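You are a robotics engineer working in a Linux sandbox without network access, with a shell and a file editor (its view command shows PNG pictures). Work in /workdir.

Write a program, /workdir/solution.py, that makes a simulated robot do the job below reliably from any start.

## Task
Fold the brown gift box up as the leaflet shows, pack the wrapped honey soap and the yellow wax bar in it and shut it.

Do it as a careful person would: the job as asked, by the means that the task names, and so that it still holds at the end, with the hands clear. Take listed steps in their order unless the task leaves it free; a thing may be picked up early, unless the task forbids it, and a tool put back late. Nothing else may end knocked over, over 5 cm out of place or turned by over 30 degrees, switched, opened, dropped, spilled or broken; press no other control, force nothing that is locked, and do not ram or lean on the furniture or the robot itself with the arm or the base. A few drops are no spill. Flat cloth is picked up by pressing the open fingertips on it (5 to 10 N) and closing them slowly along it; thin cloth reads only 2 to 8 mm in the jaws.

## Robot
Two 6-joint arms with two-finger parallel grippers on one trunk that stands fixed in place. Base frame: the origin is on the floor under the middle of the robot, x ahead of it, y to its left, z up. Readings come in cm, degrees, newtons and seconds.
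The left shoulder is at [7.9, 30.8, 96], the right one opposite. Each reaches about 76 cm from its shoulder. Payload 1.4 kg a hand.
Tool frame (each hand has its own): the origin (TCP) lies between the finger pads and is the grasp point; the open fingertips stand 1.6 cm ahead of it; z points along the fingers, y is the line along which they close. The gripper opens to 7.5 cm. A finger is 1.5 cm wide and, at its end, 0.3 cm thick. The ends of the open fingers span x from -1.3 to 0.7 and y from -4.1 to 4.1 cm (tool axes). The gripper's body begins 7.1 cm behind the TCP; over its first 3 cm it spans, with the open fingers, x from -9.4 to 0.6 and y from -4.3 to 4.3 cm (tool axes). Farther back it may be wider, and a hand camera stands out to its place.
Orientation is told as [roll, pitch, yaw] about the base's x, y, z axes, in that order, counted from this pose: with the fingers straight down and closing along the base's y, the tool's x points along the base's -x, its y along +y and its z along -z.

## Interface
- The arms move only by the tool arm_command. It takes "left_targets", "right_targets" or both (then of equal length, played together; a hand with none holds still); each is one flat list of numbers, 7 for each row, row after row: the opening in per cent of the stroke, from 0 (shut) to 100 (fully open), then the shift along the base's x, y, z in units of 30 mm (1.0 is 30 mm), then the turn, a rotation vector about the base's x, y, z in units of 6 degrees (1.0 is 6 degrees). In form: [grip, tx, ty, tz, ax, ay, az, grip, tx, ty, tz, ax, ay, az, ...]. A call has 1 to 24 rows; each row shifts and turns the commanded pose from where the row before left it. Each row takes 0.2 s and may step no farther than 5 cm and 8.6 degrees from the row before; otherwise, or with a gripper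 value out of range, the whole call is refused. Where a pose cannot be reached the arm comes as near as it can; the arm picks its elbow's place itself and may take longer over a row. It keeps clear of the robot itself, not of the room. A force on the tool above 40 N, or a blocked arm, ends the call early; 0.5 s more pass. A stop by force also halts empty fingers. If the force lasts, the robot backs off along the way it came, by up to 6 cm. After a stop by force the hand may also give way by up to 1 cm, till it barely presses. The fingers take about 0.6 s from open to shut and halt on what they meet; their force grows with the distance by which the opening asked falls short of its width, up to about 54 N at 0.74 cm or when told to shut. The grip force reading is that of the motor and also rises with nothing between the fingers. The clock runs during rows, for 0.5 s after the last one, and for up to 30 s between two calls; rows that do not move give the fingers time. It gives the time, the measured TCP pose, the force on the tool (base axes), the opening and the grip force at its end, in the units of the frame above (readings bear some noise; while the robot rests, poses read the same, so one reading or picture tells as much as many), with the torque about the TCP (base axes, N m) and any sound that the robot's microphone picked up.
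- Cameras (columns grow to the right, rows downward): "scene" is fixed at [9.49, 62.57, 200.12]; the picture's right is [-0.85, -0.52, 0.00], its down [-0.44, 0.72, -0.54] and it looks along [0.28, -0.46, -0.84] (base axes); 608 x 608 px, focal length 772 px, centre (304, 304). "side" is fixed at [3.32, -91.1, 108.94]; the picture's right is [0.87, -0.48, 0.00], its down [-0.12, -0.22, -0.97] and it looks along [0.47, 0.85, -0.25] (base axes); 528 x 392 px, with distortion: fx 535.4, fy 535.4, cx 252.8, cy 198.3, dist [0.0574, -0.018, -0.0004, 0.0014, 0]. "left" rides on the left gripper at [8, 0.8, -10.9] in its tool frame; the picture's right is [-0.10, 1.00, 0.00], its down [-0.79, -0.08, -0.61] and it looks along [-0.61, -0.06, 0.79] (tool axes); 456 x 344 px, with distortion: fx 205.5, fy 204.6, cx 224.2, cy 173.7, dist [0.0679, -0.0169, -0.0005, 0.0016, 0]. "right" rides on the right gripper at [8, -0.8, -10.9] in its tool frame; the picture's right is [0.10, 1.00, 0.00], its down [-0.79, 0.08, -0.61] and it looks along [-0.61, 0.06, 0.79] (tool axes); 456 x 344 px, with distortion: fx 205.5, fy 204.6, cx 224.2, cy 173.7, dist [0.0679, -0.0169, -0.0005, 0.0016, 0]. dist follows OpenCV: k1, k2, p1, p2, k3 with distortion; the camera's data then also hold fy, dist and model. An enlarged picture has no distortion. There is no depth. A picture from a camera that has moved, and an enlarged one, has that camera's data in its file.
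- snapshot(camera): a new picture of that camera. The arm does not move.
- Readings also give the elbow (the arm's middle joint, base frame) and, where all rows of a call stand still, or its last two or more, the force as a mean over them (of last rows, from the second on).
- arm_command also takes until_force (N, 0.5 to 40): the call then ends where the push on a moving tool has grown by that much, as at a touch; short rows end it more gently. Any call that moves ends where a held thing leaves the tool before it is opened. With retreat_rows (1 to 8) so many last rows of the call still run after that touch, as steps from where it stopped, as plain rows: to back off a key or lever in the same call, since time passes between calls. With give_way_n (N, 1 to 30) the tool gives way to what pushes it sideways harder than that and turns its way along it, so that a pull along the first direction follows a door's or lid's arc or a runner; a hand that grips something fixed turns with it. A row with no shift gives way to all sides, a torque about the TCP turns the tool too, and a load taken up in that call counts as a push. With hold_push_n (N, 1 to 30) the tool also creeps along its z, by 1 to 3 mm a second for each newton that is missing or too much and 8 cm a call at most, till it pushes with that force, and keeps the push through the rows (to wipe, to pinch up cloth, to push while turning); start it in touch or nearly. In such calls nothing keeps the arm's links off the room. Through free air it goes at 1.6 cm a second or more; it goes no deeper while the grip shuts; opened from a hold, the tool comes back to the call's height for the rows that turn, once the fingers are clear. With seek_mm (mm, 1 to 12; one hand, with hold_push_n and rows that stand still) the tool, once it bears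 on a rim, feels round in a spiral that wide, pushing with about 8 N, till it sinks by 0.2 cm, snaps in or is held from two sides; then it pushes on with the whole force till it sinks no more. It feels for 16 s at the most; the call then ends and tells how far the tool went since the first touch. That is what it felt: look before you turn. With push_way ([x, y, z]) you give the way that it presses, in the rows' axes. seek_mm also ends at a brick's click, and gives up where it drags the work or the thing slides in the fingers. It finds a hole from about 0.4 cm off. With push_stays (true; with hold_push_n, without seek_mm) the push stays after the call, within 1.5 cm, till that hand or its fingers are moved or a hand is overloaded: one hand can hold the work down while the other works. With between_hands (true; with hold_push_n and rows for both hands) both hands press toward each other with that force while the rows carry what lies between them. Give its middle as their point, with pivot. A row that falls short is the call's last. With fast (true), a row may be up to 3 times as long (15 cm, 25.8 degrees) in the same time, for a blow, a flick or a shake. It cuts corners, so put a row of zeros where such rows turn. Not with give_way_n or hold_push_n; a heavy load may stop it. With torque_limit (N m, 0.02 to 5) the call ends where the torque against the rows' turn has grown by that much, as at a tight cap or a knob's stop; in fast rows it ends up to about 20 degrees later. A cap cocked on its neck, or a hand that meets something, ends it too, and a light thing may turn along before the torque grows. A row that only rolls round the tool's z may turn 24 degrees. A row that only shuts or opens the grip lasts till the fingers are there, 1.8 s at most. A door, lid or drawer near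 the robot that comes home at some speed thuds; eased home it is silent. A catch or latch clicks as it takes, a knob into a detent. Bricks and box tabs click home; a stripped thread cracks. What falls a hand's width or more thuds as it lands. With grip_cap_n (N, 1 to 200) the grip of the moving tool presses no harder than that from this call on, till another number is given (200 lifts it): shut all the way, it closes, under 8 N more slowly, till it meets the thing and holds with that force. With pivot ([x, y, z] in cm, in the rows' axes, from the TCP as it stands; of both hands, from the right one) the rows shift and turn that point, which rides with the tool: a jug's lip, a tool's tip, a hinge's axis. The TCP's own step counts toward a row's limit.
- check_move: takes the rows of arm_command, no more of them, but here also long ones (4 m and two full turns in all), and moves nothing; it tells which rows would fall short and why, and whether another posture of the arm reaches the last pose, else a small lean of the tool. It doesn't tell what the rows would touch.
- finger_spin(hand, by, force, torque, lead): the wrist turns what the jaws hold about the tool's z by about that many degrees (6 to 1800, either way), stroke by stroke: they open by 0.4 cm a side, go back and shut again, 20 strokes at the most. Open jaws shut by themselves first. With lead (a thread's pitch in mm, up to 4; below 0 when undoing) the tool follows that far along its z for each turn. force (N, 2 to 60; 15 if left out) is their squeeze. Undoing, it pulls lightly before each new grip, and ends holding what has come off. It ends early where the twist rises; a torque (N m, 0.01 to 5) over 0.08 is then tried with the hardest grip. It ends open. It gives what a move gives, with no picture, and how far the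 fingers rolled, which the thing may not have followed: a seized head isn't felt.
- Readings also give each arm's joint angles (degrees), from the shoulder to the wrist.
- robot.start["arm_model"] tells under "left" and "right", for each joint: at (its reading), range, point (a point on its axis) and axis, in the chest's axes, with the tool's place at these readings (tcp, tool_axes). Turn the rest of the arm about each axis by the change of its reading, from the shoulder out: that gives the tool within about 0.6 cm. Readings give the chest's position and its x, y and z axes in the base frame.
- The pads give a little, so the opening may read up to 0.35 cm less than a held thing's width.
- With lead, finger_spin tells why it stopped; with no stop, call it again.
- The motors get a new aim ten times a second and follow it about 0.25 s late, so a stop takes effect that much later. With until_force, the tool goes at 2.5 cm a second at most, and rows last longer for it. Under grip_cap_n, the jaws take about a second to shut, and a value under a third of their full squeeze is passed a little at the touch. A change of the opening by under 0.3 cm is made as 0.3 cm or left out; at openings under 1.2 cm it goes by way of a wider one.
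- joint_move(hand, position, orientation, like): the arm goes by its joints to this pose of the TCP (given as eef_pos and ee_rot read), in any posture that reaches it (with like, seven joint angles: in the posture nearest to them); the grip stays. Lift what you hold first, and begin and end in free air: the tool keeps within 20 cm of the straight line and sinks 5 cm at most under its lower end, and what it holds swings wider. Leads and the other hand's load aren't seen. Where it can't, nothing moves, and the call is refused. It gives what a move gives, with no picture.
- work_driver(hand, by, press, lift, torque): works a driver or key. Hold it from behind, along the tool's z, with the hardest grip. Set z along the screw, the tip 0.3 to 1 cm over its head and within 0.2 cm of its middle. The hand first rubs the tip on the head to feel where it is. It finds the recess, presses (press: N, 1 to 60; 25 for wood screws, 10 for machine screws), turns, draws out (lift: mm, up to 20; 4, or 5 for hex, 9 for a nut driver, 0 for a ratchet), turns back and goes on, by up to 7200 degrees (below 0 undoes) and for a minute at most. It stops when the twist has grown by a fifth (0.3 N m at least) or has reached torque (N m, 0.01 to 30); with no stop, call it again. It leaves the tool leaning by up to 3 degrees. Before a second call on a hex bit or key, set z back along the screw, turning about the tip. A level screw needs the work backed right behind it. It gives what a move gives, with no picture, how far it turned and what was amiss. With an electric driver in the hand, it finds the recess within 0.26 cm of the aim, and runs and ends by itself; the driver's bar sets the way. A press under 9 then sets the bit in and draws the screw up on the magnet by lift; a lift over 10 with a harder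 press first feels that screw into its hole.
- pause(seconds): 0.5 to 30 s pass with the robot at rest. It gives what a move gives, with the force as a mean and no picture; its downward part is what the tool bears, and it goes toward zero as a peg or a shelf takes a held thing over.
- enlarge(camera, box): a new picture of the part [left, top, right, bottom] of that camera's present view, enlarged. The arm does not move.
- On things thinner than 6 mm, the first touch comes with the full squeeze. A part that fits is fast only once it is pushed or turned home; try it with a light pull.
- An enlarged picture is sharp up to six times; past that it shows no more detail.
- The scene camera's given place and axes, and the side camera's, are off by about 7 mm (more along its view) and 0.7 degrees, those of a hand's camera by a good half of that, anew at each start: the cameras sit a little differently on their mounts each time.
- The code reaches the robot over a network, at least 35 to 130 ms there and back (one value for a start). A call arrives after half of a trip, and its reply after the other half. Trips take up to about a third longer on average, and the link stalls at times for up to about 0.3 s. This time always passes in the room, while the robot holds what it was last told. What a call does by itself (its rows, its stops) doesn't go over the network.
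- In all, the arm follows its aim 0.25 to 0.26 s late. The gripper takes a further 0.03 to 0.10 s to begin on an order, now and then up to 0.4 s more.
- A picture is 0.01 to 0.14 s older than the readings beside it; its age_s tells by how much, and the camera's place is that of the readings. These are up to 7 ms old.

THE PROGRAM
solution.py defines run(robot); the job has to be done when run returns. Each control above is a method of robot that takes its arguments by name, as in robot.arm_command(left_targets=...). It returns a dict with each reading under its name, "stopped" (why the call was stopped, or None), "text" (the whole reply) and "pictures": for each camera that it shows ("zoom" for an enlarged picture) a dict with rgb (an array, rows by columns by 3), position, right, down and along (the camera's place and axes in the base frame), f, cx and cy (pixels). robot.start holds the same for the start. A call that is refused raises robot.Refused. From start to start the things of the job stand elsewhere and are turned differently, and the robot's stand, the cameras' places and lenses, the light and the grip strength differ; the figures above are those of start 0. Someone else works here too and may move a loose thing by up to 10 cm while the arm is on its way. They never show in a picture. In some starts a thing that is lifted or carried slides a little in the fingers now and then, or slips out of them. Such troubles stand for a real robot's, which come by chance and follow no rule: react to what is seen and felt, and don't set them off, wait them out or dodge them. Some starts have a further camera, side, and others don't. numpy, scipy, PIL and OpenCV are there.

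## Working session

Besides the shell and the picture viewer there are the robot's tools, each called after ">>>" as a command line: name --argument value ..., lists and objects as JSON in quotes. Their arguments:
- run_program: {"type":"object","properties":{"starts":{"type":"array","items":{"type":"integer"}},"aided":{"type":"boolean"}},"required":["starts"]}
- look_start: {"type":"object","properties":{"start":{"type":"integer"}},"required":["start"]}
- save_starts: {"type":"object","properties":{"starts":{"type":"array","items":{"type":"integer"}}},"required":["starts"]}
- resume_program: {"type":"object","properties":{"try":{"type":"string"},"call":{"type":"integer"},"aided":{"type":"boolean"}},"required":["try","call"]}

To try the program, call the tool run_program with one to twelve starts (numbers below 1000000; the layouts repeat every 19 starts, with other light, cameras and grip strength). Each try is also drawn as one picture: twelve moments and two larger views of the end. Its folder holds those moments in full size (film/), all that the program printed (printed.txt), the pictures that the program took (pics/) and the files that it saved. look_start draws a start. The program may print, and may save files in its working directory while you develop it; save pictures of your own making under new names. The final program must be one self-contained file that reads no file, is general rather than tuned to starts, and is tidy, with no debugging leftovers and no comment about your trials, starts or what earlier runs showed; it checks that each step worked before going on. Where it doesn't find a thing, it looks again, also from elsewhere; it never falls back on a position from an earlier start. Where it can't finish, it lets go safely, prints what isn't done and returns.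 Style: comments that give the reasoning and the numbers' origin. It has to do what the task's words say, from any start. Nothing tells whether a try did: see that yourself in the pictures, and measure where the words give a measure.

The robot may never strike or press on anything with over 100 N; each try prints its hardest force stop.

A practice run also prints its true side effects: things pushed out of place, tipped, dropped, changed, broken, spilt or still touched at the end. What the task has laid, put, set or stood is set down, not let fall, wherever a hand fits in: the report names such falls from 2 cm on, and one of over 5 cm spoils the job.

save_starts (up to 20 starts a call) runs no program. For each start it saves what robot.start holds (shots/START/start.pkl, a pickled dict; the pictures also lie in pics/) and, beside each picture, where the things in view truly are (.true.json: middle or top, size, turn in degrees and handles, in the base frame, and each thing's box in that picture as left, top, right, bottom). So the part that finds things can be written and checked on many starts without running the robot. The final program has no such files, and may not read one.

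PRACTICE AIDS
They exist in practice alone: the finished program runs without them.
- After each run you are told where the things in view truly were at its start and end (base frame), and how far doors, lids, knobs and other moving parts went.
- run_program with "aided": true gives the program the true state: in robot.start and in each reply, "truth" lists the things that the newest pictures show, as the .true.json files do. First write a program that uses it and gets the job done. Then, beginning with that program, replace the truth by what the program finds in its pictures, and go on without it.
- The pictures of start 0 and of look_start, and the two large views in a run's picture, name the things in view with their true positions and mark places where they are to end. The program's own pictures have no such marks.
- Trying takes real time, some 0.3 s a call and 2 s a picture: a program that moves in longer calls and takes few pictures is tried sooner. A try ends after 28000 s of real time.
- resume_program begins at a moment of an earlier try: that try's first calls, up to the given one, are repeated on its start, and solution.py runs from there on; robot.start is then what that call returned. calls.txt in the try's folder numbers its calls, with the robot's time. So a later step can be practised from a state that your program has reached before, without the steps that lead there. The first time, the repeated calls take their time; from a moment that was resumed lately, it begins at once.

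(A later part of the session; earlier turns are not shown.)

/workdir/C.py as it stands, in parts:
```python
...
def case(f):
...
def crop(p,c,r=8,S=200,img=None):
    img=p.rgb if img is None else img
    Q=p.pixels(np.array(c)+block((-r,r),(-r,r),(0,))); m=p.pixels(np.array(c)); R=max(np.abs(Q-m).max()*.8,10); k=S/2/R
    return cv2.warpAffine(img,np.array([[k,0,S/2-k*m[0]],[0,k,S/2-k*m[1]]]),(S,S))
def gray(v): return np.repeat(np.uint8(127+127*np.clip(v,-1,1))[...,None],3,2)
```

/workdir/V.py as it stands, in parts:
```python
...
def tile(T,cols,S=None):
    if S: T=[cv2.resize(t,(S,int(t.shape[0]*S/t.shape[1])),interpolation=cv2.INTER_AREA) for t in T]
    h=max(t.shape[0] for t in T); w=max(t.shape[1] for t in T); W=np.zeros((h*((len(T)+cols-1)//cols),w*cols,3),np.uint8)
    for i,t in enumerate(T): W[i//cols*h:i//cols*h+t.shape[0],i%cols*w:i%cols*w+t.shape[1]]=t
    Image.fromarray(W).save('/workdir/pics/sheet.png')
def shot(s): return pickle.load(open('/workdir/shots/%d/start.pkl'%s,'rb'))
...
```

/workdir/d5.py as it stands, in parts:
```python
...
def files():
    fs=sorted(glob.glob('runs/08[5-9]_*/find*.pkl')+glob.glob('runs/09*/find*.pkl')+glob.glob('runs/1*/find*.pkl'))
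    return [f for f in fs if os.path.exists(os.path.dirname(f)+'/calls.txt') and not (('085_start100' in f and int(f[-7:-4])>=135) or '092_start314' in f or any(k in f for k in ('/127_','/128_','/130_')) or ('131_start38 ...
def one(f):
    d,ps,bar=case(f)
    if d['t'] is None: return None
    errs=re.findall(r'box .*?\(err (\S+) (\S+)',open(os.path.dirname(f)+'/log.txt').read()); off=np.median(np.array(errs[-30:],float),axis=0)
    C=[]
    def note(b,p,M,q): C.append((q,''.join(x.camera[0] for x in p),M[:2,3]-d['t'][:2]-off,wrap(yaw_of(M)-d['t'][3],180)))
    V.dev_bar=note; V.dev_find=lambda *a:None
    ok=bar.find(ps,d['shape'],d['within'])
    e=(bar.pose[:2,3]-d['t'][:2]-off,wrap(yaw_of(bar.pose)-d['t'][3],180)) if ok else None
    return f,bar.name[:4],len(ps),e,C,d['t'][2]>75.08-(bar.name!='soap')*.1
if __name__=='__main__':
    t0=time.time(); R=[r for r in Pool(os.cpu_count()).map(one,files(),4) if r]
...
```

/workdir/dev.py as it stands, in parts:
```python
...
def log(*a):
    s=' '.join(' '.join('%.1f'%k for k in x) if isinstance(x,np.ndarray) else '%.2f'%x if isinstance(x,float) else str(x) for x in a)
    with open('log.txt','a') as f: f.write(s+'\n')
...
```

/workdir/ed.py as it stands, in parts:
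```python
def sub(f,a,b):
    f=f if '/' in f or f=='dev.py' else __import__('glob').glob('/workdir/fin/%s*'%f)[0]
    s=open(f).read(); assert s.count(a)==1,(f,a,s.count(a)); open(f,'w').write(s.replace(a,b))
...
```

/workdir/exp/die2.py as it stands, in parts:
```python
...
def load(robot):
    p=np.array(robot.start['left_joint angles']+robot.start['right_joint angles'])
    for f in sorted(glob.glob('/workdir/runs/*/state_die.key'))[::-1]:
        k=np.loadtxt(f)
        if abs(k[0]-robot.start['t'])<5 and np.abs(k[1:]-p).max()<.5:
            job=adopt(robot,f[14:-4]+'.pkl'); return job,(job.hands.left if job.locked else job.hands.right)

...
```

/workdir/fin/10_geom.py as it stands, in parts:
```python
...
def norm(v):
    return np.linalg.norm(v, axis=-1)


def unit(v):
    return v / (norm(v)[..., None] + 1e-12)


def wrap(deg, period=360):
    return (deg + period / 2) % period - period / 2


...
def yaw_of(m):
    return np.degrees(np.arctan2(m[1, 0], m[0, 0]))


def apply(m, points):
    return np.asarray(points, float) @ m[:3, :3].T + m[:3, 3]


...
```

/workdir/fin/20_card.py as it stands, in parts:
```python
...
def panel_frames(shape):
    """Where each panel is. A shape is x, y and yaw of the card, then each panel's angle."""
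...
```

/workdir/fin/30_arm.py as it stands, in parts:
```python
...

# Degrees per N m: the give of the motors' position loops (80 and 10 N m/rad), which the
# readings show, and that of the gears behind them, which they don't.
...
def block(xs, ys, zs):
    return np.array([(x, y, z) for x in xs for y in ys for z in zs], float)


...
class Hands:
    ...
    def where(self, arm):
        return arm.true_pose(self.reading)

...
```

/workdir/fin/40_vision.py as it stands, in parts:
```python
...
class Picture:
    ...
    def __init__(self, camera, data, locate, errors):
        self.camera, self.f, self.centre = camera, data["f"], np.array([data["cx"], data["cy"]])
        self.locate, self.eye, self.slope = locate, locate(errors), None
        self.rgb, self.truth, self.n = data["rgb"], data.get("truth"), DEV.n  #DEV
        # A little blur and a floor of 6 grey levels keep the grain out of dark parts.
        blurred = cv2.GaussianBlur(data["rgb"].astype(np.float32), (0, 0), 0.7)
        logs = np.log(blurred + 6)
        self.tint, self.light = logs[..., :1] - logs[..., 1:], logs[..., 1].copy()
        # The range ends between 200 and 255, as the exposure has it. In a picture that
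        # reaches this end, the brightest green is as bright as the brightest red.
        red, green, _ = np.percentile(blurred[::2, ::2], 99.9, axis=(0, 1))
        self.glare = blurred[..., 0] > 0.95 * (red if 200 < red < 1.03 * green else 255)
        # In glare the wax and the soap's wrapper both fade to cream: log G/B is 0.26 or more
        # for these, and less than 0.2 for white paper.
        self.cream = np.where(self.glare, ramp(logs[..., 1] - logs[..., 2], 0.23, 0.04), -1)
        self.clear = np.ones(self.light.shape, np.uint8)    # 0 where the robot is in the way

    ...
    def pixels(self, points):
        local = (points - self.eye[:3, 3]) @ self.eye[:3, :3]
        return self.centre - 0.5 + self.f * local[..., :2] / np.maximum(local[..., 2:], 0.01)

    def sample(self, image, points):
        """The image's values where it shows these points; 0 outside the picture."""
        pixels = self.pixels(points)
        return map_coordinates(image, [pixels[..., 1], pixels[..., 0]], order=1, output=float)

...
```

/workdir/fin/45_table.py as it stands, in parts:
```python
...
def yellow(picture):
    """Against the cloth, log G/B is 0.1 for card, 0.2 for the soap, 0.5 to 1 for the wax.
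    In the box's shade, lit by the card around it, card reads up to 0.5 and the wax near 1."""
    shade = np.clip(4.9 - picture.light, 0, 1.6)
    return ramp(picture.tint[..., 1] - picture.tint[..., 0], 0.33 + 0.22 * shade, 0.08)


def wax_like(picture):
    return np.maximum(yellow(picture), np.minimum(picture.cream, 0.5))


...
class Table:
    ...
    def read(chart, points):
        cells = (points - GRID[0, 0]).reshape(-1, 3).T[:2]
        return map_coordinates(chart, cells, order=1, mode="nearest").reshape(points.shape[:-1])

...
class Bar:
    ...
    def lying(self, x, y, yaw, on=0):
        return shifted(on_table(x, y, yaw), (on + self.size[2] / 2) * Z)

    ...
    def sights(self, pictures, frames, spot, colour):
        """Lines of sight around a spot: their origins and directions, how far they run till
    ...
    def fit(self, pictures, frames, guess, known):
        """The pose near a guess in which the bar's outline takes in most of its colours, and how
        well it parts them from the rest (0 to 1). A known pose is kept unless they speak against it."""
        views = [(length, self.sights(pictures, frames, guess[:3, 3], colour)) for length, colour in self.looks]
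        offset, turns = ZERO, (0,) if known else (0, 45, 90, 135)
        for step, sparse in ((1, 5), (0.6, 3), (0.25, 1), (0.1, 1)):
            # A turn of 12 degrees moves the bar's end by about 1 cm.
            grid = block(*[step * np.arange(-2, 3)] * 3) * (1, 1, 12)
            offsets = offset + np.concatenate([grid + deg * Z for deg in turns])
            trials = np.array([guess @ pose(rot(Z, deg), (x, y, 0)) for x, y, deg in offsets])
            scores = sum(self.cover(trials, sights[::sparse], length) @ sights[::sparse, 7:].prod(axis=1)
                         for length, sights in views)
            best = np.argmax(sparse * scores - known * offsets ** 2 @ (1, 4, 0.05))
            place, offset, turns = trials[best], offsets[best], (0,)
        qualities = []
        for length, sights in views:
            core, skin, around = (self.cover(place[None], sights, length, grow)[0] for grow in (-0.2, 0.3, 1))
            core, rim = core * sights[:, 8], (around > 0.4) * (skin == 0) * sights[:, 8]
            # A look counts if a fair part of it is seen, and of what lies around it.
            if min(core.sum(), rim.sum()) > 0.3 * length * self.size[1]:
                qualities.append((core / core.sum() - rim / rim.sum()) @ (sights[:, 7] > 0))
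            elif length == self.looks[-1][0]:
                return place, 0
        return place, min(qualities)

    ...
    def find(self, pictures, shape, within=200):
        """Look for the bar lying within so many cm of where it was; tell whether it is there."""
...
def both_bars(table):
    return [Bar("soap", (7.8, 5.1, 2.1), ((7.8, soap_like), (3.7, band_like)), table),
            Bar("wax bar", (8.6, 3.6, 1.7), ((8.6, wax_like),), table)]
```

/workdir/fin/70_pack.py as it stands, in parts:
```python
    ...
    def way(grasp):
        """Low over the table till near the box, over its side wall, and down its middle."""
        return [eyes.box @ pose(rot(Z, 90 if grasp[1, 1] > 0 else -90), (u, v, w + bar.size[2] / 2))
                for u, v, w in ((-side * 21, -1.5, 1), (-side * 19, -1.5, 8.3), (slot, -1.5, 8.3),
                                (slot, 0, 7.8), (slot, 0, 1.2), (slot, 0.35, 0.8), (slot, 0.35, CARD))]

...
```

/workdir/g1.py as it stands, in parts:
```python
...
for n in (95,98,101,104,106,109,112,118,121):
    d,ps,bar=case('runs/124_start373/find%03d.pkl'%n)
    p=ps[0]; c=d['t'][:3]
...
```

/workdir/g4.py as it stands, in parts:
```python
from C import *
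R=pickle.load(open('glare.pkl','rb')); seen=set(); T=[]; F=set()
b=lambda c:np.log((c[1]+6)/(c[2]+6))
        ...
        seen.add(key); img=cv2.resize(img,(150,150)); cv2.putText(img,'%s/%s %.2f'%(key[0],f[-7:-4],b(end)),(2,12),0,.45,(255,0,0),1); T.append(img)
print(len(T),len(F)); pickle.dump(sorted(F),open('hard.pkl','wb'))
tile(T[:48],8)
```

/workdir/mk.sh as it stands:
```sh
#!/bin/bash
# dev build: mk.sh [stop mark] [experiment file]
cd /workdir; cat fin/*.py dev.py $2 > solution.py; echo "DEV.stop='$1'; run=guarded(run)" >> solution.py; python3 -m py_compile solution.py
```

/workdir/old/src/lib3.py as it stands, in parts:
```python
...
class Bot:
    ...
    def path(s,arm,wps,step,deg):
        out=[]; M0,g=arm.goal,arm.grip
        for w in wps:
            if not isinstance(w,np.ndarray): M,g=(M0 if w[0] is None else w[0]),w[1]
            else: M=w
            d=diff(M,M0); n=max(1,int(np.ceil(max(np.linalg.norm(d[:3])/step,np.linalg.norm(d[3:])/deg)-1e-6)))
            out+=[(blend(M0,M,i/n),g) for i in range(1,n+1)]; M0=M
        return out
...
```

```bash
cd /workdir; cat V.py | head -30; cat ed.py; cat > g6.py <<'E'
# hard finds (glare) and cross tests: the other bar's model laid on each bar, single pictures
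from d5 import *
def hard():
    fs=pickle.load(open('hard.pkl','rb'))
    return sorted(set(fs+[f for f in files() if '131_start389' in f or '131_start391' in f or '124_start373' in f]))
def cross(f):
    d,ps,bar=case(f)
    if d['t'] is None or d['t'][2]>75.08-(bar.name!='soap')*.1: return []
    other=[b for b in both_bars(bar.table) if b.name!=bar.name][0]; out=[]; frames=panel_frames(d['shape'])
    errs=re.findall(r'box .*?\(err (\S+) (\S+)',open(os.path.dirname(f)+'/log.txt').read()); off=np.median(np.array(errs[-30:],float),axis=0)
    c=d['t'][:2]+off
    for p in ps:
        spot=np.r_[c,75]
        if p.sample(p.clear, spot + block((-3, 0, 3), (-3, 0, 3), (0,))).mean()<.9 or p.f/norm(p.eye[:3,3]-spot)<5 or unit(p.eye[:3,3]-spot)[2]<.55: continue
        if p.sample(p.glare*1.,spot+block((-1,0,1),(-1,0,1),(.5,))).mean()<.3: continue
        M,q=bar.fit([p],frames,bar.lying(*c,d['t'][3]),True)
        M2,q2=other.fit([p],frames,other.lying(*c,0),False)
        out.append((f[5:-4],p.n,p.camera[0],bar.name[:4],q,norm(M[:2,3]-c),wrap(yaw_of(M)-d['t'][3],180),q2))
    return out
if __name__=='__main__':
    t0=time.time(); fs=hard()
    extra=sorted({r[0] for r in pickle.load(open('glare.pkl','rb')) if r[4]=='soap'})[::4]
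    R=sum(Pool(2).map(cross,sorted(set(fs+extra)),4),[]); R=list({(r[0].split('/')[0],r[1],r[3]):r for r in R}.values())
    for n in ('soap','wax '):
        S=[r for r in R if r[3]==n]
        print(n,len(S),'own q pct',np.percentile([r[4] for r in S],[2,10,25,50]).round(2),'under .6:',sum(r[4]<.6 for r in S),'pos err',np.percentile([r[5] for r in S],[50,90,100]).round(2),'ang',np.percentile([abs(r[6]) for r in S],[50,90,100]).round(1))
        print('  low',' '.join('%s%s:%.2f'%(r[0][9:].replace('find',''),r[2],r[4]) for r in sorted(S,key=lambda r:r[4])[:12]))
        print('  cross',' '.join('%s%s:%.2f'%(r[0][9:].replace('find',''),r[2],r[7]) for r in sorted(S,key=lambda r:-r[7])[:12]))
    pickle.dump(R,open('g6.pkl','wb')); print(time.time()-t0)
E
python3 g6.py
```

```text
import glob,pickle,json,time,os
from PIL import Image
for f in sorted(glob.glob('/workdir/fin/*.py'))+['/workdir/dev.py']: exec(compile(open(f).read(),f,'exec'))
np.set_printoptions(precision=2,suppress=True,linewidth=170)
def rundir(run='last'): return sorted(glob.glob('/workdir/runs/*'))[-1] if run=='last' else sorted(glob.glob('/workdir/runs/%s*'%run))[-1]
def tile(T,cols,S=None):
    if S: T=[cv2.resize(t,(S,int(t.shape[0]*S/t.shape[1])),interpolation=cv2.INTER_AREA) for t in T]
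    h=max(t.shape[0] for t in T); w=max(t.shape[1] for t in T); W=np.zeros((h*((len(T)+cols-1)//cols),w*cols,3),np.uint8)
    for i,t in enumerate(T): W[i//cols*h:i//cols*h+t.shape[0],i%cols*w:i%cols*w+t.shape[1]]=t
    Image.fromarray(W).save('/workdir/pics/sheet.png')
def shot(s): return pickle.load(open('/workdir/shots/%d/start.pkl'%s,'rb'))
def shot_truth(s):
    tr={}
    for f in glob.glob(f'/workdir/shots/{s}/pics/*.true.json'):
        for t in json.load(open(f))['things']: tr[t['name']]=t
    return tr
def load_pics(path):
    out=[]
    for d in pickle.load(open(path,'rb')):
        p=Picture(d['camera'],d,lambda e:d['eye'],None); p.clear=np.unpackbits(d['clear'])[:p.light.size].reshape(p.light.shape); p.balance(d['cloth']); out.append(p)
    return out
def view(fs,cols=3,S=None):
    tile([np.array(Image.open(f).convert('RGB')) for f in fs],cols,S)
def sub(f,a,b):
    f=f if '/' in f or f=='dev.py' else __import__('glob').glob('/workdir/fin/%s*'%f)[0]
    s=open(f).read(); assert s.count(a)==1,(f,a,s.count(a)); open(f,'w').write(s.replace(a,b))
def between(f,a,b,new):
    """replace from the start of a up to (not including) b"""
    f=f if '/' in f or f=='dev.py' else __import__('glob').glob('/workdir/fin/%s*'%f)[0]
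    s=open(f).read(); assert s.count(a)==1,(f,a,s.count(a)); i=s.index(a); j=s.index(b,i+1) if b else len(s); open(f,'w').write(s[:i]+new+s[j:])
soap 167 own q pct [0.69 0.89 0.93 0.99] under .6: 0 pos err [0.35 0.66 1.37] ang [0.6 1.2 4.2]
  low 314/032l:0.64 320/026s:0.67 368/026s:0.67 320/026l:0.68 339/028l:0.70 368/026s:0.70 368/026s:0.72 379/026s:0.80 339/028s:0.81 369/034l:0.82 339/036l:0.83 379/026s:0.84
  cross 103/032l:0.44 388/036l:0.41 342/030l:0.40 318/026s:0.40 329/026s:0.40 310/026s:0.39 323/030l:0.39 344/030l:0.38 385/026l:0.38 381/026r:0.37 384/026l:0.37 103/032s:0.37
wax  97 own q pct [0.12 0.19 0.26 0.55] under .6: 51 pos err [0.32 1.64 2.6 ] ang [1.2 1.8 3. ]
  low 391/248r:0.09 389/048r:0.10 322/213r:0.12 322/055r:0.15 391/045r:0.16 322/165r:0.17 322/226r:0.17 322/317r:0.18 322/048r:0.18 322/062r:0.19 322/372r:0.20 322/152r:0.20
  cross 391/294r:0.59 322/204r:0.51 322/096r:0.49 389/044r:0.48 322/386r:0.46 391/248r:0.45 322/259r:0.45 322/030r:0.44 322/040r:0.44 373/109r:0.43 322/106r:0.43 391/082r:0.43
27.238133430480957
```

```bash
cd /workdir; cp -r fin old/fin_131; python3 - <<'E'
from ed import *
sub('45','''    return np.maximum(yellow(picture), np.minimum(picture.cream, 0.5))
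''','''    """In full sun the wax's top is washed out like the cloth, so that counts neither way."""
    return np.maximum(yellow(picture), np.where(picture.glare, np.clip(picture.cream, 0, 0.5), -1))
''')
sub('45','''                qualities.append((core / core.sum() - rim / rim.sum()) @ (sights[:, 7] > 0))
''','''                # What is washed out passes, if a side of the bar (0.5 square cm) shows its full colour.
                colour = sights[:, 7]
                passes = colour >= 0 if core @ (colour > 0.9) > EV else colour > 0
                qualities.append(core @ passes / core.sum() - rim @ (colour > 0) / rim.sum())
''')
E
echo "EV=1.0" >> dev.py; python3 g6.py
```

```text
soap 167 own q pct [0.69 0.89 0.93 0.99] under .6: 0 pos err [0.35 0.66 1.37] ang [0.6 1.2 4.2]
  low 314/032l:0.64 320/026s:0.67 368/026s:0.67 320/026l:0.68 339/028l:0.70 368/026s:0.70 368/026s:0.72 379/026s:0.80 339/028s:0.81 369/034l:0.82 339/036l:0.83 379/026s:0.84
  cross 387/034l:0.44 385/026l:0.43 386/026l:0.42 329/026s:0.42 318/026s:0.42 387/026s:0.41 388/036l:0.41 100/027l:0.41 310/026s:0.40 103/032l:0.40 348/026l:0.40 103/032s:0.40
wax  97 own q pct [0.89 0.92 0.95 0.96] under .6: 0 pos err [0.4  0.99 1.63] ang [1.2 1.8 3. ]
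  low 322/370r:0.87 322/152r:0.88 391/248r:0.89 322/030r:0.90 391/294r:0.91 389/044r:0.91 389/121s:0.92 391/082r:0.92 391/248r:0.92 322/204r:0.92 322/259r:0.92 389/028s:0.93
  cross 391/294r:0.59 322/204r:0.51 322/096r:0.49 389/044r:0.48 322/386r:0.46 391/248r:0.45 322/259r:0.45 322/030r:0.44 322/040r:0.44 373/109r:0.43 322/106r:0.43 391/082r:0.43
27.15566897392273
```

```bash
cd /workdir; python3 d5.py > d5_after.txt; diff <(cut -c1-220 d5_before.txt) <(cut -c1-220 d5_after.txt) | head -120; tail -8 d5_after.txt
```

```text
1,2c1,2
< 085_start214/find124.pkl wax  1 MISS 0.00r 0.00r 0.00r 0.00r in
< 085_start214/find126.pkl wax  1 OFF [-0.12  0.01] 13 q0.98 s in
---
> 085_start214/find124.pkl wax  1 MISS 0.00r 0.00r 0.00r in
> 085_start214/find126.pkl wax  1 OFF [-0.12  0.01] 13 q0.97 s in
7,8c7,8
< 092_start302/find044.pkl wax  1 MISS 0.00s 
< 092_start302/find047.pkl wax  2 MISS 0.13l 0.39ls 0.00s 0.36sl 0.31l 
---
> 092_start302/find044.pkl wax  1 MISS 0.00s 0.37s 0.00s 
> 092_start302/find047.pkl wax  2 MISS 0.13l 0.39ls 0.00s 0.37sl 0.36sl 
10c10
< 092_start302/find059.pkl wax  1 MISS 0.00s 0.00s 
---
> 092_start302/find059.pkl wax  1 MISS 0.00s 0.35s 0.32s 0.00s 
13c13,14
< 092_start302/find156.pkl wax  1 MISS 0.00s 0.00s 0.00s in
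---
> 092_start302/find156.pkl wax  1 MISS 0.00s 0.00s 0.00s 0.00s in
> 092_start302/find160.pkl wax  2 OFF [-3.1   0.65] 86 q0.79 l in
19c20
< 092_start302/find192.pkl wax  3 MISS 0.00srl 0.00srl* 0.00slr 0.00slr* 0.00srl 0.00lsr in
---
> 092_start302/find192.pkl wax  3 MISS 0.00srl 0.00srl 0.53slr 0.00slr* 0.00srl 0.00lsr in
30,33d30
< 095_start322/find040.pkl wax  1 MISS 0.27r* 0.00r 0.00r 0.00r 0.00r 
< 095_start322/find048.pkl wax  1 MISS 0.18r* 0.00r 0.00r 
< 095_start322/find055.pkl wax  1 MISS 0.18r* 0.00r 0.00r 0.00r 
< 095_start322/find062.pkl wax  1 MISS 0.18r* 0.00r 0.00r 0.00r 
35,38d31
< 095_start322/find099.pkl wax  1 MISS 0.27r* 0.00r 0.00r 0.00r 
< 095_start322/find106.pkl wax  1 MISS 0.23r* 0.00r 0.00r 
< 095_start322/find112.pkl wax  1 MISS 0.22r* 0.00r 0.00r 0.00r 
< 095_start322/find119.pkl wax  1 MISS 0.29r* 0.00r 0.00r 
40,43d32
< 095_start322/find154.pkl wax  1 MISS 0.35r* 0.24r 0.00r 
< 095_start322/find160.pkl wax  1 MISS 0.29r* 0.00r 
< 095_start322/find165.pkl wax  1 MISS 0.19r* 0.00r 
< 095_start322/find170.pkl wax  1 MISS 0.27r* 0.00r 0.00r 0.00r 
45,48d33
< 095_start322/find207.pkl wax  1 MISS 0.25r* 0.00r 0.00r 
< 095_start322/find213.pkl wax  1 MISS 0.15r* 0.00r 0.00r 
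< 095_start322/find220.pkl wax  1 MISS 0.24r* 0.00r 0.00r 
< 095_start322/find226.pkl wax  1 MISS 0.19r* 0.00r 0.00r 
50,57d34
< 095_start322/find262.pkl wax  1 MISS 0.27r* 0.00r 0.00r 0.00r 
< 095_start322/find269.pkl wax  1 MISS 0.26r* 0.00r 0.00r 0.00r 
< 095_start322/find276.pkl wax  1 MISS 0.29r* 0.00r 0.00r 
< 095_start322/find282.pkl wax  1 MISS 0.32r* 0.00r 0.00r 
< 095_start322/find317.pkl wax  1 MISS 0.17r* 0.00r 0.00r 0.00r 
< 095_start322/find324.pkl wax  1 MISS 0.28r* 0.00r 
< 095_start322/find331.pkl wax  1 MISS 0.28r* 0.00r 0.00r 
< 095_start322/find337.pkl wax  1 MISS 0.27r* 0.00r 0.00r 
59,62d35
< 095_start322/find372.pkl wax  1 MISS 0.23r* 0.00r 0.00r 0.00r 
< 095_start322/find379.pkl wax  1 MISS 0.30r* 0.00r 0.00r 0.00r 
< 095_start322/find386.pkl wax  1 MISS 0.28r* 0.00r 0.00r 
< 095_start322/find392.pkl wax  1 MISS 0.23r* 0.00r 0.00r 0.00r 
66d38
< 096_start322/find036.pkl wax  1 MISS 0.29r* 0.00r 0.00r 0.00r 
95,99c67
< 124_start373/find098.pkl wax  1 OFF [ 1.1  -2.55] 62 q0.79 s 
< 124_start373/find104.pkl wax  1 OFF [ 1.1  -2.55] 62 q0.79 s 
< 124_start373/find109.pkl wax  1 MISS 0.43r 0.51r* 
< 124_start373/find112.pkl wax  1 OFF [ 1.1  -2.55] 62 q0.79 s 
< 124_start373/find121.pkl wax  1 OFF [ 1.1  -2.55] 62 q0.78 s 
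---
> 124_start373/find109.pkl wax  1 OFF [-0.45  0.4 ] -8 q0.93 r 
103c71,107
< right low [('0.00', '092_start302/find038', 'wax ', 'l'), ('0.00', '092_start302/find038', 'wax ', 'l'), ('0.00', '092_start302/find170', 'soap', 'l'), ('0.00', '092_start302/find192', 'wax ', 'slr'), ('0.00', '092_start
---
> 125_start373/find030.pkl wax  1 OFF [-1.19 -0.02] 3 q1.00 r 
> 131_start386/find102.pkl soap 1 MISS 0.00l 0.00l 0.59l 
> 131_start389/find026.pkl soap 25 OFF [0.65 0.95] 1 q0.95 lss 
> 131_start389/find028.pkl wax  25 OFF [1.35 0.7 ] -0 q0.94 sss 
> 131_start389/find034.pkl soap 1 OFF [0.79 1.  ] 2 q0.98 l 
> 131_start389/find036.pkl soap 1 OFF [0.76 1.09] 1 q0.97 l 
> 131_start389/find038.pkl soap 1 OFF [0.62 1.04] 1 q0.92 l 
> 131_start389/find040.pkl soap 1 OFF [0.55 1.25] -0 q1.00 l 
> 131_start389/find042.pkl wax  1 OFF [1.26 0.91] -1 q0.96 r 
> 131_start389/find044.pkl wax  1 OFF [1.11 0.8 ] -1 q0.96 r 
> 131_start389/find046.pkl wax  1 OFF [1.3  0.73] -1 q0.99 r 
> 131_start389/find048.pkl wax  1 OFF [1.05 0.45] 0 q0.98 r 
> 131_start389/find054.pkl wax  1 OFF [1.6 0.8] -1 q0.85 s 
> 131_start389/find059.pkl wax  2 OFF [1.25 0.65] -3 q0.88 rs 
> 131_start389/find062.pkl wax  3 OFF [1.25 0.65] -2 q0.89 rsr 
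> 131_start389/find066.pkl wax  4 OFF [1.25 0.8 ] -2 q0.88 rrs 
> 131_start389/find069.pkl wax  5 OFF [1.25 0.8 ] -2 q0.88 rrs 
> 131_start389/find072.pkl wax  6 OFF [1.25 0.8 ] -2 q0.88 rrs 
> 131_start389/find074.pkl wax  7 OFF [1.25 0.8 ] -2 q0.88 rrs 
> 131_start389/find080.pkl wax  8 OFF [1.25 0.8 ] -2 q0.88 rrs 
> 131_start389/find087.pkl wax  9 OFF [1.25 0.8 ] -2 q0.88 rrs 
> 131_start389/find119.pkl soap 25 OFF [0.55 1.25] 1 q0.99 lrr 
> 131_start389/find121.pkl wax  25 OFF [1.25 0.45] 2 q0.93 srs 
> 131_start389/find127.pkl wax  1 MISS 0.00l 
> 131_start389/find129.pkl wax  1 OFF [1.45 0.9 ] -7 q0.82 s 
> 131_start389/find133.pkl wax  2 OFF [1.45 0.9 ] -7 q0.82 s 
> 131_start389/find136.pkl wax  3 OFF [1.45 0.9 ] -7 q0.82 s 
> 131_start389/find139.pkl wax  4 OFF [1.6  0.95] -13 q0.75 sl 
> 131_start389/find143.pkl wax  5 OFF [1.6  0.95] -13 q0.75 sl 
> 131_start389/find149.pkl wax  6 OFF [0.95 0.65] -2 q0.83 srl 
> 131_start389/find155.pkl wax  7 OFF [1.05 0.55] -5 q0.90 srr 
> 131_start389/find161.pkl wax  8 OFF [1.3  0.45] -7 q0.92 rsr 
> 131_start389/find167.pkl wax  9 OFF [1.3  0.45] -7 q0.92 rsr 
> 131_start391/find051.pkl wax  1 MISS 0.00s* 
> 131_start391/find212.pkl wax  1 MISS 0.00s 
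> 131_start391/find261.pkl wax  1 MISS 0.00s* 
> right low [('0.00', '092_start302/find038', 'wax ', 'l'), ('0.00', '092_start302/find038', 'wax ', 'l'), ('0.00', '092_start302/find170', 'soap', 'l'), ('0.00', '092_start302/find192', 'wax ', 'slr'), ('0.00', '131_start
105,110c109,114
< right q [0.27 0.89 0.99]
< ('soap', False) 402 [0.37 0.74 0.8  1.4 ]
< ('wax ', False) 461 [0.41 0.67 1.   2.2 ]
< ('soap', True) 188 [0.14 0.28 0.76 1.93]
< ('wax ', True) 100 [0.17 0.3  0.59 1.8 ]
< 1205 186.17450284957886
---
> right q [0.66 0.89 0.99]
> ('soap', False) 507 [0.37 0.8  0.8  1.4 ]
> ('wax ', False) 651 [0.45 0.79 1.   2.2 ]
right low [('0.00', '092_start302/find038', 'wax ', 'l'), ('0.00', '092_start302/find038', 'wax ', 'l'), ('0.00', '092_start302/find170', 'soap', 'l'), ('0.00', '092_start302/find192', 'wax ', 'slr'), ('0.00', '131_start386/find113', 'soap', 'l'), ('0.00', '131_start387/find101', 'soap', 'l'), ('0.00', '131_start388/find097', 'soap', 'l'), ('0.00', '131_start390/find092', 'soap', 'l'), ('0.00', '131_start391/find051', 'wax ', 's'), ('0.00', '131_start391/find185', 'soap', 'l')]
wrong high [('1.00', '103_start344/find036', 'wax ', 'r'), ('1.00', '096_start326/find095', 'wax ', 'r'), ('0.99', '103_start344/find034', 'wax ', 'r'), ('0.99', '103_start344/find028', 'wax ', 'srr'), ('0.99', '103_start344/find032', 'soap', 'l'), ('0.99', '103_start344/find030', 'soap', 'l'), ('0.94', '092_start302/find189', 'soap', 's'), ('0.93', '119_start358/find111', 'soap', 'r'), ('0.91', '103_start344/find026', 'soap', 'sls'), ('0.79', '092_start302/find160', 'wax ', 'l')]
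right q [0.66 0.89 0.99]
('soap', False) 507 [0.37 0.8  0.8  1.4 ]
('wax ', False) 651 [0.45 0.79 1.   2.2 ]
('soap', True) 225 [0.14 0.27 0.76 1.92]
('wax ', True) 118 [0.17 0.32 0.62 1.77]
1530 220.22915410995483
```

```bash
cd /workdir; cat > g7.py <<'E'
from C import *
import sys
T=[]
for f in sys.argv[1:]:
    d,ps,bar=case('runs/'+f+'.pkl'); c=d['t'][:3]; C=[]
    def note(b,p,M,q): C.append((q,M,p))
    V.dev_bar=note; V.dev_find=lambda *a:None
    ok=bar.find(ps,d['shape'],d['within']); print(f,ok,['%.2f'%c[0] for c in C],d['within'])
    for p in ps[-2:]:
        img=p.rgb.copy(); img[p.clear==0]//=2
        for (q,M,pp),col in zip(sorted(C,key=lambda c:-c[0])[:2],((255,0,0),(0,0,255))):
            Q=p.pixels(apply(M,np.array([(-1,-1,1),(1,-1,1),(1,1,1),(-1,1,1)])*bar.size/2)); cv2.polylines(img,[np.int32(Q)],True,col,1)
        T+=[crop(p,c,r=9,S=300,img=img),crop(p,c,r=9,S=300,img=gray(bar.looks[-1][1](p)*p.clear))]
tile(T,4)
E
python3 g7.py 092_start302/find160 131_start386/find102 131_start391/find185 131_start387/find101 124_start373/find109; grep -n "soap\|GONE" runs/131_start386/log.txt | tail -14
```

```text
092_start302/find160 True ['0.61', '0.79', '0.53'] 200
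131_start386/find102 False ['0.00', '0.00', '0.59'] 3
131_start391/find185 True ['0.00', '0.82'] 3
131_start387/find101 True ['0.00', '0.83'] 3
124_start373/find109 True ['0.64', '0.93'] 15
94:bar101 c484 soap l q0.97 at 39.9 39.0 1.0 0 (err 0.4 0.3 0.0 0)
95:bar103 c488 soap l q0.00 at 43.8 38.3 1.0 -1 (err 6.8 6.2 0.0 -2)
96:bar104 c488 soap l q0.00 at 44.9 44.9 1.0 22 (err 7.9 12.8 0.0 21)
97:bar105 c488 soap l q0.59 at 37.3 34.1 1.0 -6 (err 0.3 2.0 0.0 -7)
98:GONE soap 2.50
99:bar107 c491 soap l q0.00 at 43.8 39.2 1.0 -1 (err 6.8 7.1 0.0 -2)
100:bar108 c491 soap l q0.95 at 37.4 32.4 1.0 -3 (err 0.4 0.3 0.0 -4)
101:bar110 c494 soap l q1.00 at 37.4 32.4 1.0 0 (err 0.4 0.3 0.0 -1)
102:bar112 c498 soap l q0.94 at 37.2 32.4 1.0 1 (err 0.2 0.3 0.0 0)
103:bar114 c500 soap l q0.00 at 37.1 32.4 1.0 1 (err 0.1 0.3 0.0 0)
104:bar115 c500 soap l q0.80 at 37.0 32.4 1.0 -2 (err -0.0 0.2 0.0 -3)
107:bar119 c525 soap lrs q0.90 at 38.9 2.7 1.3 1 (err 0.2 0.1 0.0 -0)
109:STEP pack the soap and the wax bar 1
115:bar130 c563 soap srl q0.89 at 38.9 3.0 1.3 2 (err 0.2 0.4 0.0 1)
```

View /workdir/pics/sheet.png

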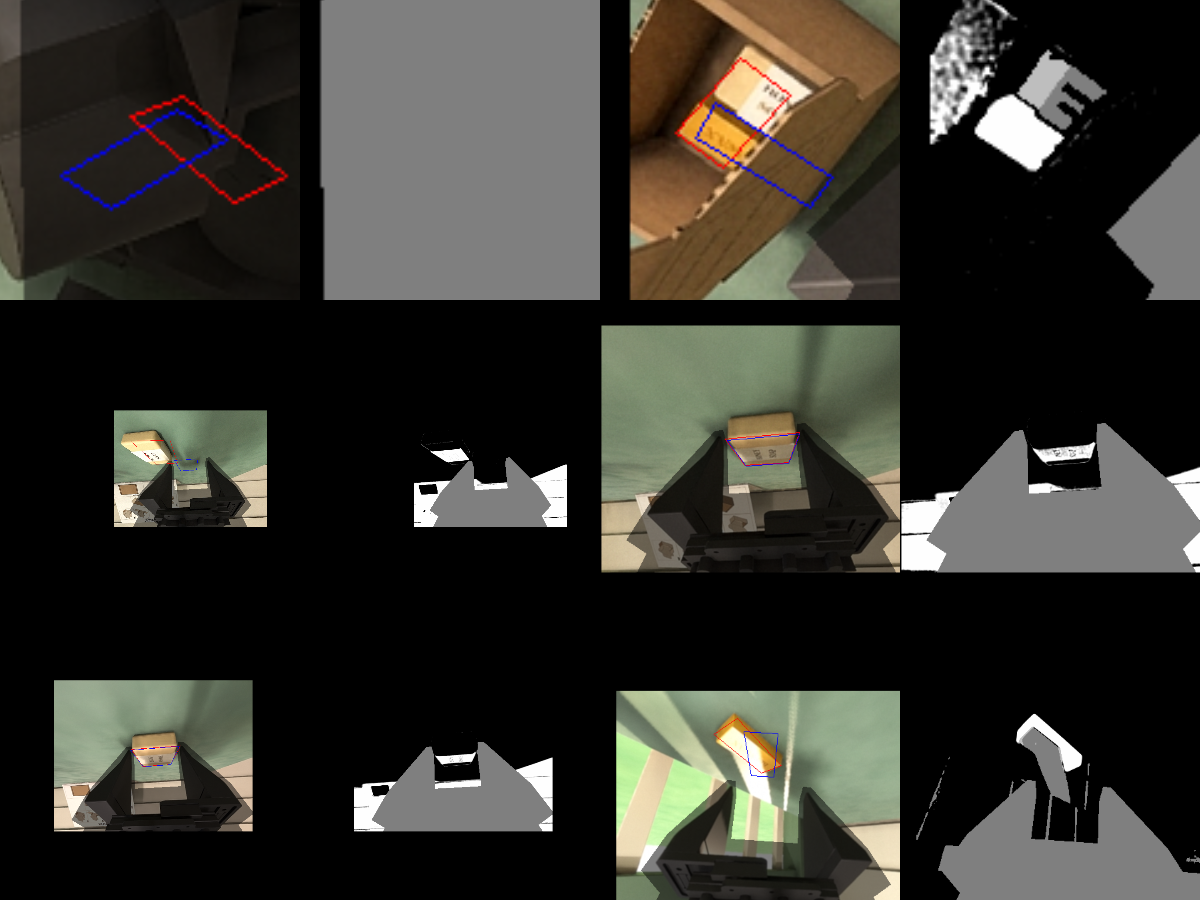

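```bash
cd /workdir; python3 - <<'E'
from ed import *
sub('45','''                # What is washed out passes, if a side of the bar (0.5 square cm) shows its full colour.
                colour = sights[:, 7]
                passes = colour >= 0 if core @ (colour > 0.9) > EV else colour > 0
                qualities.append(core @ passes / core.sum() - rim @ (colour > 0) / rim.sum())
''','''                # What is washed out nearly passes, if some of the bar (0.5 square cm) is in full colour.
                colour = sights[:, 7]
                passes = (colour > 0) + 0.8 * (colour == 0) * (core @ (colour > 0.9) > 1)
                qualities.append(core @ passes / core.sum() - rim @ (colour > 0) / rim.sum())
''')
sub('dev.py','EV=1.0\n','')
sub('40','''        # In glare the wax and the soap's wrapper both fade to cream: log G/B is 0.26 or more
        # for these, and less than 0.2 for white paper.
''','''        # In glare the wax and the soap's wrapper both fade to cream: log G/B is mostly 0.26 or
        # more for these, and less than 0.2 for white paper.
''')
E
python3 g6.py; python3 g7.py 092_start302/find160 124_start373/find109; grep -n "soap\|GONE" runs/131_start391/log.txt | sed -n 6,16p; cat fin/70_pack*
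```

```text
soap 167 own q pct [0.69 0.89 0.93 0.99] under .6: 0 pos err [0.35 0.66 1.37] ang [0.6 1.2 4.2]
  low 314/032l:0.64 320/026s:0.67 368/026s:0.67 320/026l:0.68 339/028l:0.70 368/026s:0.70 368/026s:0.72 379/026s:0.80 339/028s:0.81 369/034l:0.82 339/036l:0.83 379/026s:0.84
  cross 387/034l:0.44 385/026l:0.43 386/026l:0.42 329/026s:0.42 318/026s:0.42 387/026s:0.41 388/036l:0.41 100/027l:0.41 310/026s:0.40 103/032l:0.40 348/026l:0.40 103/032s:0.40
wax  97 own q pct [0.75 0.79 0.83 0.87] under .6: 0 pos err [0.4  0.99 1.63] ang [1.2 1.8 3. ]
  low 322/370r:0.73 391/248r:0.73 322/152r:0.75 391/294r:0.76 322/204r:0.77 322/259r:0.77 391/082r:0.78 391/248r:0.78 322/030r:0.78 322/096r:0.78 322/315r:0.79 389/048r:0.79
  cross 391/294r:0.59 322/204r:0.51 322/096r:0.49 389/044r:0.48 322/386r:0.46 391/248r:0.45 322/259r:0.45 322/030r:0.44 322/040r:0.44 373/109r:0.43 322/106r:0.43 391/082r:0.43
31.266920804977417
092_start302/find160 True ['0.60', '0.75', '0.52'] 200
124_start373/find109 True ['0.58', '0.85'] 15
18:bar38 c74 soap l q1.00 at 40.1 39.1 1.0 1 (err -1.8 1.4 0.0 2)
63:bar114 c178 soap lrr q1.00 at 40.2 39.1 1.0 0 (err -1.6 1.4 0.0 1)
149:STEP pack the soap and the wax bar 0
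150:bar174 c543 soap l q0.99 at 40.4 39.3 1.0 0 (err -1.5 1.6 0.0 1)
151:bar176 c547 soap l q0.15 at 41.8 36.9 1.0 -1 (err -1.5 4.8 0.0 -0)
152:bar177 c547 soap l q0.84 at 41.6 34.0 1.0 -4 (err -1.6 1.9 0.0 -3)
153:GONE soap 2.50
154:bar179 c550 soap l q0.58 at 41.8 35.4 1.0 2 (err -1.5 3.3 0.0 3)
155:bar180 c550 soap l q0.97 at 41.9 33.6 1.0 -1 (err -1.4 1.5 0.0 -0)
156:bar182 c553 soap l q0.99 at 41.8 33.6 1.0 -1 (err -1.5 1.5 0.0 -0)
157:bar184 c557 soap l q0.96 at 41.7 33.8 1.0 -1 (err -1.6 1.7 0.0 -0)
# ======================================================================================
# Packing. The bars lie side by side, front to back, clear of the wings and the tuck.
# ======================================================================================

def packed(job, bar):
    """The wings come down as far in as u = 7.1, the tuck as far as v = -4.7."""
    if bar not in job.laid_in:
        return False
    u, v = footprint(bar, job.laid_in[bar]).T
    return np.abs(u).max() < 6.9 and v.min() > -4.7 and v.max() < WALL + 1


def slot_for(job, bar):
    """The u at which to lay a bar: on the side where it comes from, unless that is taken.
    It leaves 2 cm between the bars, for a finger."""
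    taken = [place[0, 3] for other, place in job.laid_in.items() if other is not bar]
    return -np.sign(taken[0] if taken else nearer_arm(job.hands, bar).side) * (5.35 - bar.size[1] / 2)


def note_if_inside(job, bar):
    if in_box(job, bar):
        job.laid_in[bar] = inverse(job.eyes.box) @ bar.pose


def follow_box(job):
    for bar, place in job.laid_in.items():
        bar.pose = job.eyes.box @ place


def check_contents(job, arm):
    """See where the bars that were laid in lie now."""
    pictures = peer_into_box(job, arm)
    follow_box(job)
    for bar in list(job.laid_in):
        del job.laid_in[bar]
        if not bar.find(pictures, job.eyes.shape, within=12):
            look_for(job, bar)
        note_if_inside(job, bar)


def pack(job):
    """Lay the next bar in, or lay one again that lies badly."""
    hands, eyes = job.hands, job.eyes
    put_back(job)
    follow_box(job)
    bar = next(bar for bar in job.bars if not packed(job, bar))
    job.laid_in.pop(bar, None)
    slot, side, inside = slot_for(job, bar), nearer_arm(hands, bar).side, in_box(job, bar)
    room = (np.abs(footprint(bar, inverse(eyes.box) @ bar.pose)) - (SIDE, WALL)).max(axis=1).min()
    if not inside and room < 5:
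        return draw_aside(job, bar)     # there is no room for a finger between it and the box

    def way(grasp):
        """Low over the table till near the box, over its side wall, and down its middle."""
        return [eyes.box @ pose(rot(Z, 90 if grasp[1, 1] > 0 else -90), (u, v, w + bar.size[2] / 2))
                for u, v, w in ((-side * 21, -1.5, 1), (-side * 19, -1.5, 8.3), (slot, -1.5, 8.3),
                                (slot, 0, 7.8), (slot, 0, 1.2), (slot, 0.35, 0.8), (slot, 0.35, CARD))]

    def onward(grasp):
        return [shifted(bar.pose, Z)] + way(grasp)[4 * inside:]

    held = pick_up(job, bar, PACKING_LEANS, onward, bar.size[1] + 1.4 if inside else OPEN)
    if not held and inside:
        raise Trouble(f"the {bar.name} lies so that the hand cannot take it again")
    if not held:
        return set_aside(job, bar)
    arm, grasp = held
    carry(job, arm, bar, grasp, onward(grasp)[:2], 2)
    if not inside:
        eyes.glance()       # someone may have moved the box meanwhile
        carry(job, arm, bar, grasp, way(grasp)[1:4], 2)
    carry(job, arm, bar, grasp, way(grasp)[4:6], 1)
    carry(job, arm, bar, grasp, way(grasp)[6:], 0.3)
    arm.trail = []
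    hands.grip(arm, bar.size[1] + 1)
    note_if_inside(job, bar)
    hands.travel(arm, *[place @ grasp for place in way(grasp)[4:0:-1]], step=1.5)
    check_contents(job, arm)
    eyes.look()
```

```bash
cd /workdir; ./mk.sh
```

```text
(no output)
```

>>> save_starts --starts '[400,401,402,403,404,405,406,407,408,409,410,411,412,413,414,415,416,417,418,419]'

```text
shots/400: start.pkl, pics/000_scene.true.json, pics/000_right.true.json, pics/000_left.true.json, pics/000_side.true.json
shots/401: start.pkl, pics/000_scene.true.json, pics/000_right.true.json, pics/000_left.true.json, pics/000_side.true.json
shots/402: start.pkl, pics/000_scene.true.json, pics/000_right.true.json, pics/000_left.true.json, pics/000_side.true.json
shots/403: start.pkl, pics/000_scene.true.json, pics/000_right.true.json, pics/000_left.true.json, pics/000_side.true.json
shots/404: start.pkl, pics/000_scene.true.json, pics/000_right.true.json, pics/000_left.true.json, pics/000_side.true.json
shots/405: start.pkl, pics/000_scene.true.json, pics/000_right.true.json, pics/000_left.true.json, pics/000_side.true.json
shots/406: start.pkl, pics/000_scene.true.json, pics/000_right.true.json, pics/000_left.true.json, pics/000_side.true.json
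shots/407: start.pkl, pics/000_scene.true.json, pics/000_right.true.json, pics/000_left.true.json, pics/000_side.true.json
shots/408: start.pkl, pics/000_scene.true.json, pics/000_right.true.json, pics/000_left.true.json, pics/000_side.true.json
shots/409: start.pkl, pics/000_scene.true.json, pics/000_right.true.json, pics/000_left.true.json, pics/000_side.true.json
shots/410: start.pkl, pics/000_scene.true.json, pics/000_right.true.json, pics/000_left.true.json, pics/000_side.true.json
shots/411: start.pkl, pics/000_scene.true.json, pics/000_right.true.json, pics/000_left.true.json, pics/000_side.true.json
shots/412: start.pkl, pics/000_scene.true.json, pics/000_right.true.json, pics/000_left.true.json, pics/000_side.true.json
shots/413: start.pkl, pics/000_scene.true.json, pics/000_right.true.json, pics/000_left.true.json, pics/000_side.true.json
shots/414: start.pkl, pics/000_scene.true.json, pics/000_right.true.json, pics/000_left.true.json, pics/000_side.true.json
shots/415: start.pkl, pics/000_scene.true.json, pics/000_right.true.json, pics/000_left.true.json, pics/000_side.true.json
shots/416: start.pkl, pics/000_scene.true.json, pics/000_right.true.json, pics/000_left.true.json, pics/000_side.true.json
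shots/417: start.pkl, pics/000_scene.true.json, pics/000_right.true.json, pics/000_left.true.json, pics/000_side.true.json
shots/418: start.pkl, pics/000_scene.true.json, pics/000_right.true.json, pics/000_left.true.json, pics/000_side.true.json
shots/419: start.pkl, pics/000_scene.true.json, pics/000_right.true.json, pics/000_left.true.json, pics/000_side.true.json
```

>>> save_starts --starts '[420,421,422,423,424,425,426,427,428,429,430,431,432,433,434,435,436,437,438,439]'

```text
shots/420: start.pkl, pics/000_scene.true.json, pics/000_right.true.json, pics/000_left.true.json, pics/000_side.true.json
shots/421: start.pkl, pics/000_scene.true.json, pics/000_right.true.json, pics/000_left.true.json, pics/000_side.true.json
shots/422: start.pkl, pics/000_scene.true.json, pics/000_right.true.json, pics/000_left.true.json, pics/000_side.true.json
shots/423: start.pkl, pics/000_scene.true.json, pics/000_right.true.json, pics/000_left.true.json, pics/000_side.true.json
shots/424: start.pkl, pics/000_scene.true.json, pics/000_right.true.json, pics/000_left.true.json, pics/000_side.true.json
shots/425: start.pkl, pics/000_scene.true.json, pics/000_right.true.json, pics/000_left.true.json, pics/000_side.true.json
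shots/426: start.pkl, pics/000_scene.true.json, pics/000_right.true.json, pics/000_left.true.json, pics/000_side.true.json
shots/427: start.pkl, pics/000_scene.true.json, pics/000_right.true.json, pics/000_left.true.json, pics/000_side.true.json
shots/428: start.pkl, pics/000_scene.true.json, pics/000_right.true.json, pics/000_left.true.json, pics/000_side.true.json
shots/429: start.pkl, pics/000_scene.true.json, pics/000_right.true.json, pics/000_left.true.json, pics/000_side.true.json
shots/430: start.pkl, pics/000_scene.true.json, pics/000_right.true.json, pics/000_left.true.json, pics/000_side.true.json
shots/431: start.pkl, pics/000_scene.true.json, pics/000_right.true.json, pics/000_left.true.json, pics/000_side.true.json
shots/432: start.pkl, pics/000_scene.true.json, pics/000_right.true.json, pics/000_left.true.json, pics/000_side.true.json
shots/433: start.pkl, pics/000_scene.true.json, pics/000_right.true.json, pics/000_left.true.json, pics/000_side.true.json
shots/434: start.pkl, pics/000_scene.true.json, pics/000_right.true.json, pics/000_left.true.json, pics/000_side.true.json
shots/435: start.pkl, pics/000_scene.true.json, pics/000_right.true.json, pics/000_left.true.json, pics/000_side.true.json
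shots/436: start.pkl, pics/000_scene.true.json, pics/000_right.true.json, pics/000_left.true.json, pics/000_side.true.json
shots/437: start.pkl, pics/000_scene.true.json, pics/000_right.true.json, pics/000_left.true.json, pics/000_side.true.json
shots/438: start.pkl, pics/000_scene.true.json, pics/000_right.true.json, pics/000_left.true.json, pics/000_side.true.json
shots/439: start.pkl, pics/000_scene.true.json, pics/000_right.true.json, pics/000_left.true.json, pics/000_side.true.json
```

>>> save_starts --starts '[440,441,442,443,444,445,446,447,448,449,450,451,452,453,454,455,456,457,458,459]'

```text
shots/440: start.pkl, pics/000_scene.true.json, pics/000_right.true.json, pics/000_left.true.json, pics/000_side.true.json
shots/441: start.pkl, pics/000_scene.true.json, pics/000_right.true.json, pics/000_left.true.json, pics/000_side.true.json
shots/442: start.pkl, pics/000_scene.true.json, pics/000_right.true.json, pics/000_left.true.json, pics/000_side.true.json
shots/443: start.pkl, pics/000_scene.true.json, pics/000_right.true.json, pics/000_left.true.json, pics/000_side.true.json
shots/444: start.pkl, pics/000_scene.true.json, pics/000_right.true.json, pics/000_left.true.json, pics/000_side.true.json
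shots/445: start.pkl, pics/000_scene.true.json, pics/000_right.true.json, pics/000_left.true.json, pics/000_side.true.json
shots/446: start.pkl, pics/000_scene.true.json, pics/000_right.true.json, pics/000_left.true.json, pics/000_side.true.json
shots/447: start.pkl, pics/000_scene.true.json, pics/000_right.true.json, pics/000_left.true.json, pics/000_side.true.json
shots/448: start.pkl, pics/000_scene.true.json, pics/000_right.true.json, pics/000_left.true.json, pics/000_side.true.json
shots/449: start.pkl, pics/000_scene.true.json, pics/000_right.true.json, pics/000_left.true.json, pics/000_side.true.json
shots/450: start.pkl, pics/000_scene.true.json, pics/000_right.true.json, pics/000_left.true.json, pics/000_side.true.json
shots/451: start.pkl, pics/000_scene.true.json, pics/000_right.true.json, pics/000_left.true.json, pics/000_side.true.json
shots/452: start.pkl, pics/000_scene.true.json, pics/000_right.true.json, pics/000_left.true.json, pics/000_side.true.json
shots/453: start.pkl, pics/000_scene.true.json, pics/000_right.true.json, pics/000_left.true.json, pics/000_side.true.json
shots/454: start.pkl, pics/000_scene.true.json, pics/000_right.true.json, pics/000_left.true.json, pics/000_side.true.json
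shots/455: start.pkl, pics/000_scene.true.json, pics/000_right.true.json, pics/000_left.true.json, pics/000_side.true.json
shots/456: start.pkl, pics/000_scene.true.json, pics/000_right.true.json, pics/000_left.true.json, pics/000_side.true.json
shots/457: start.pkl, pics/000_scene.true.json, pics/000_right.true.json, pics/000_left.true.json, pics/000_side.true.json
shots/458: start.pkl, pics/000_scene.true.json, pics/000_right.true.json, pics/000_left.true.json, pics/000_side.true.json
shots/459: start.pkl, pics/000_scene.true.json, pics/000_right.true.json, pics/000_left.true.json, pics/000_side.true.json
```

```bash
cd /workdir; cat > g8.py <<'E'
from V import *
T=[]
for s in range(400,460):
    p=shot(s)['pictures']['scene']; rgb=p['rgb']
    P=block(np.arange(75,14,-.6),np.arange(60,-60,-.6),(74,)); L=(P-p['position'])@np.array([p['right'],p['down'],p['along']]).T
    uv=(p['f']*L[:,:2]/L[:,2:]+(p['cx'],p['cy'])).reshape(102,200,2).astype(np.float32)
    img=cv2.remap(rgb,uv[...,0],uv[...,1],1); cv2.putText(img,str(s),(2,12),0,.45,(255,0,0),1); T.append(img)
tile(T,6)
E
python3 g8.py
```

```text
(no output)
```

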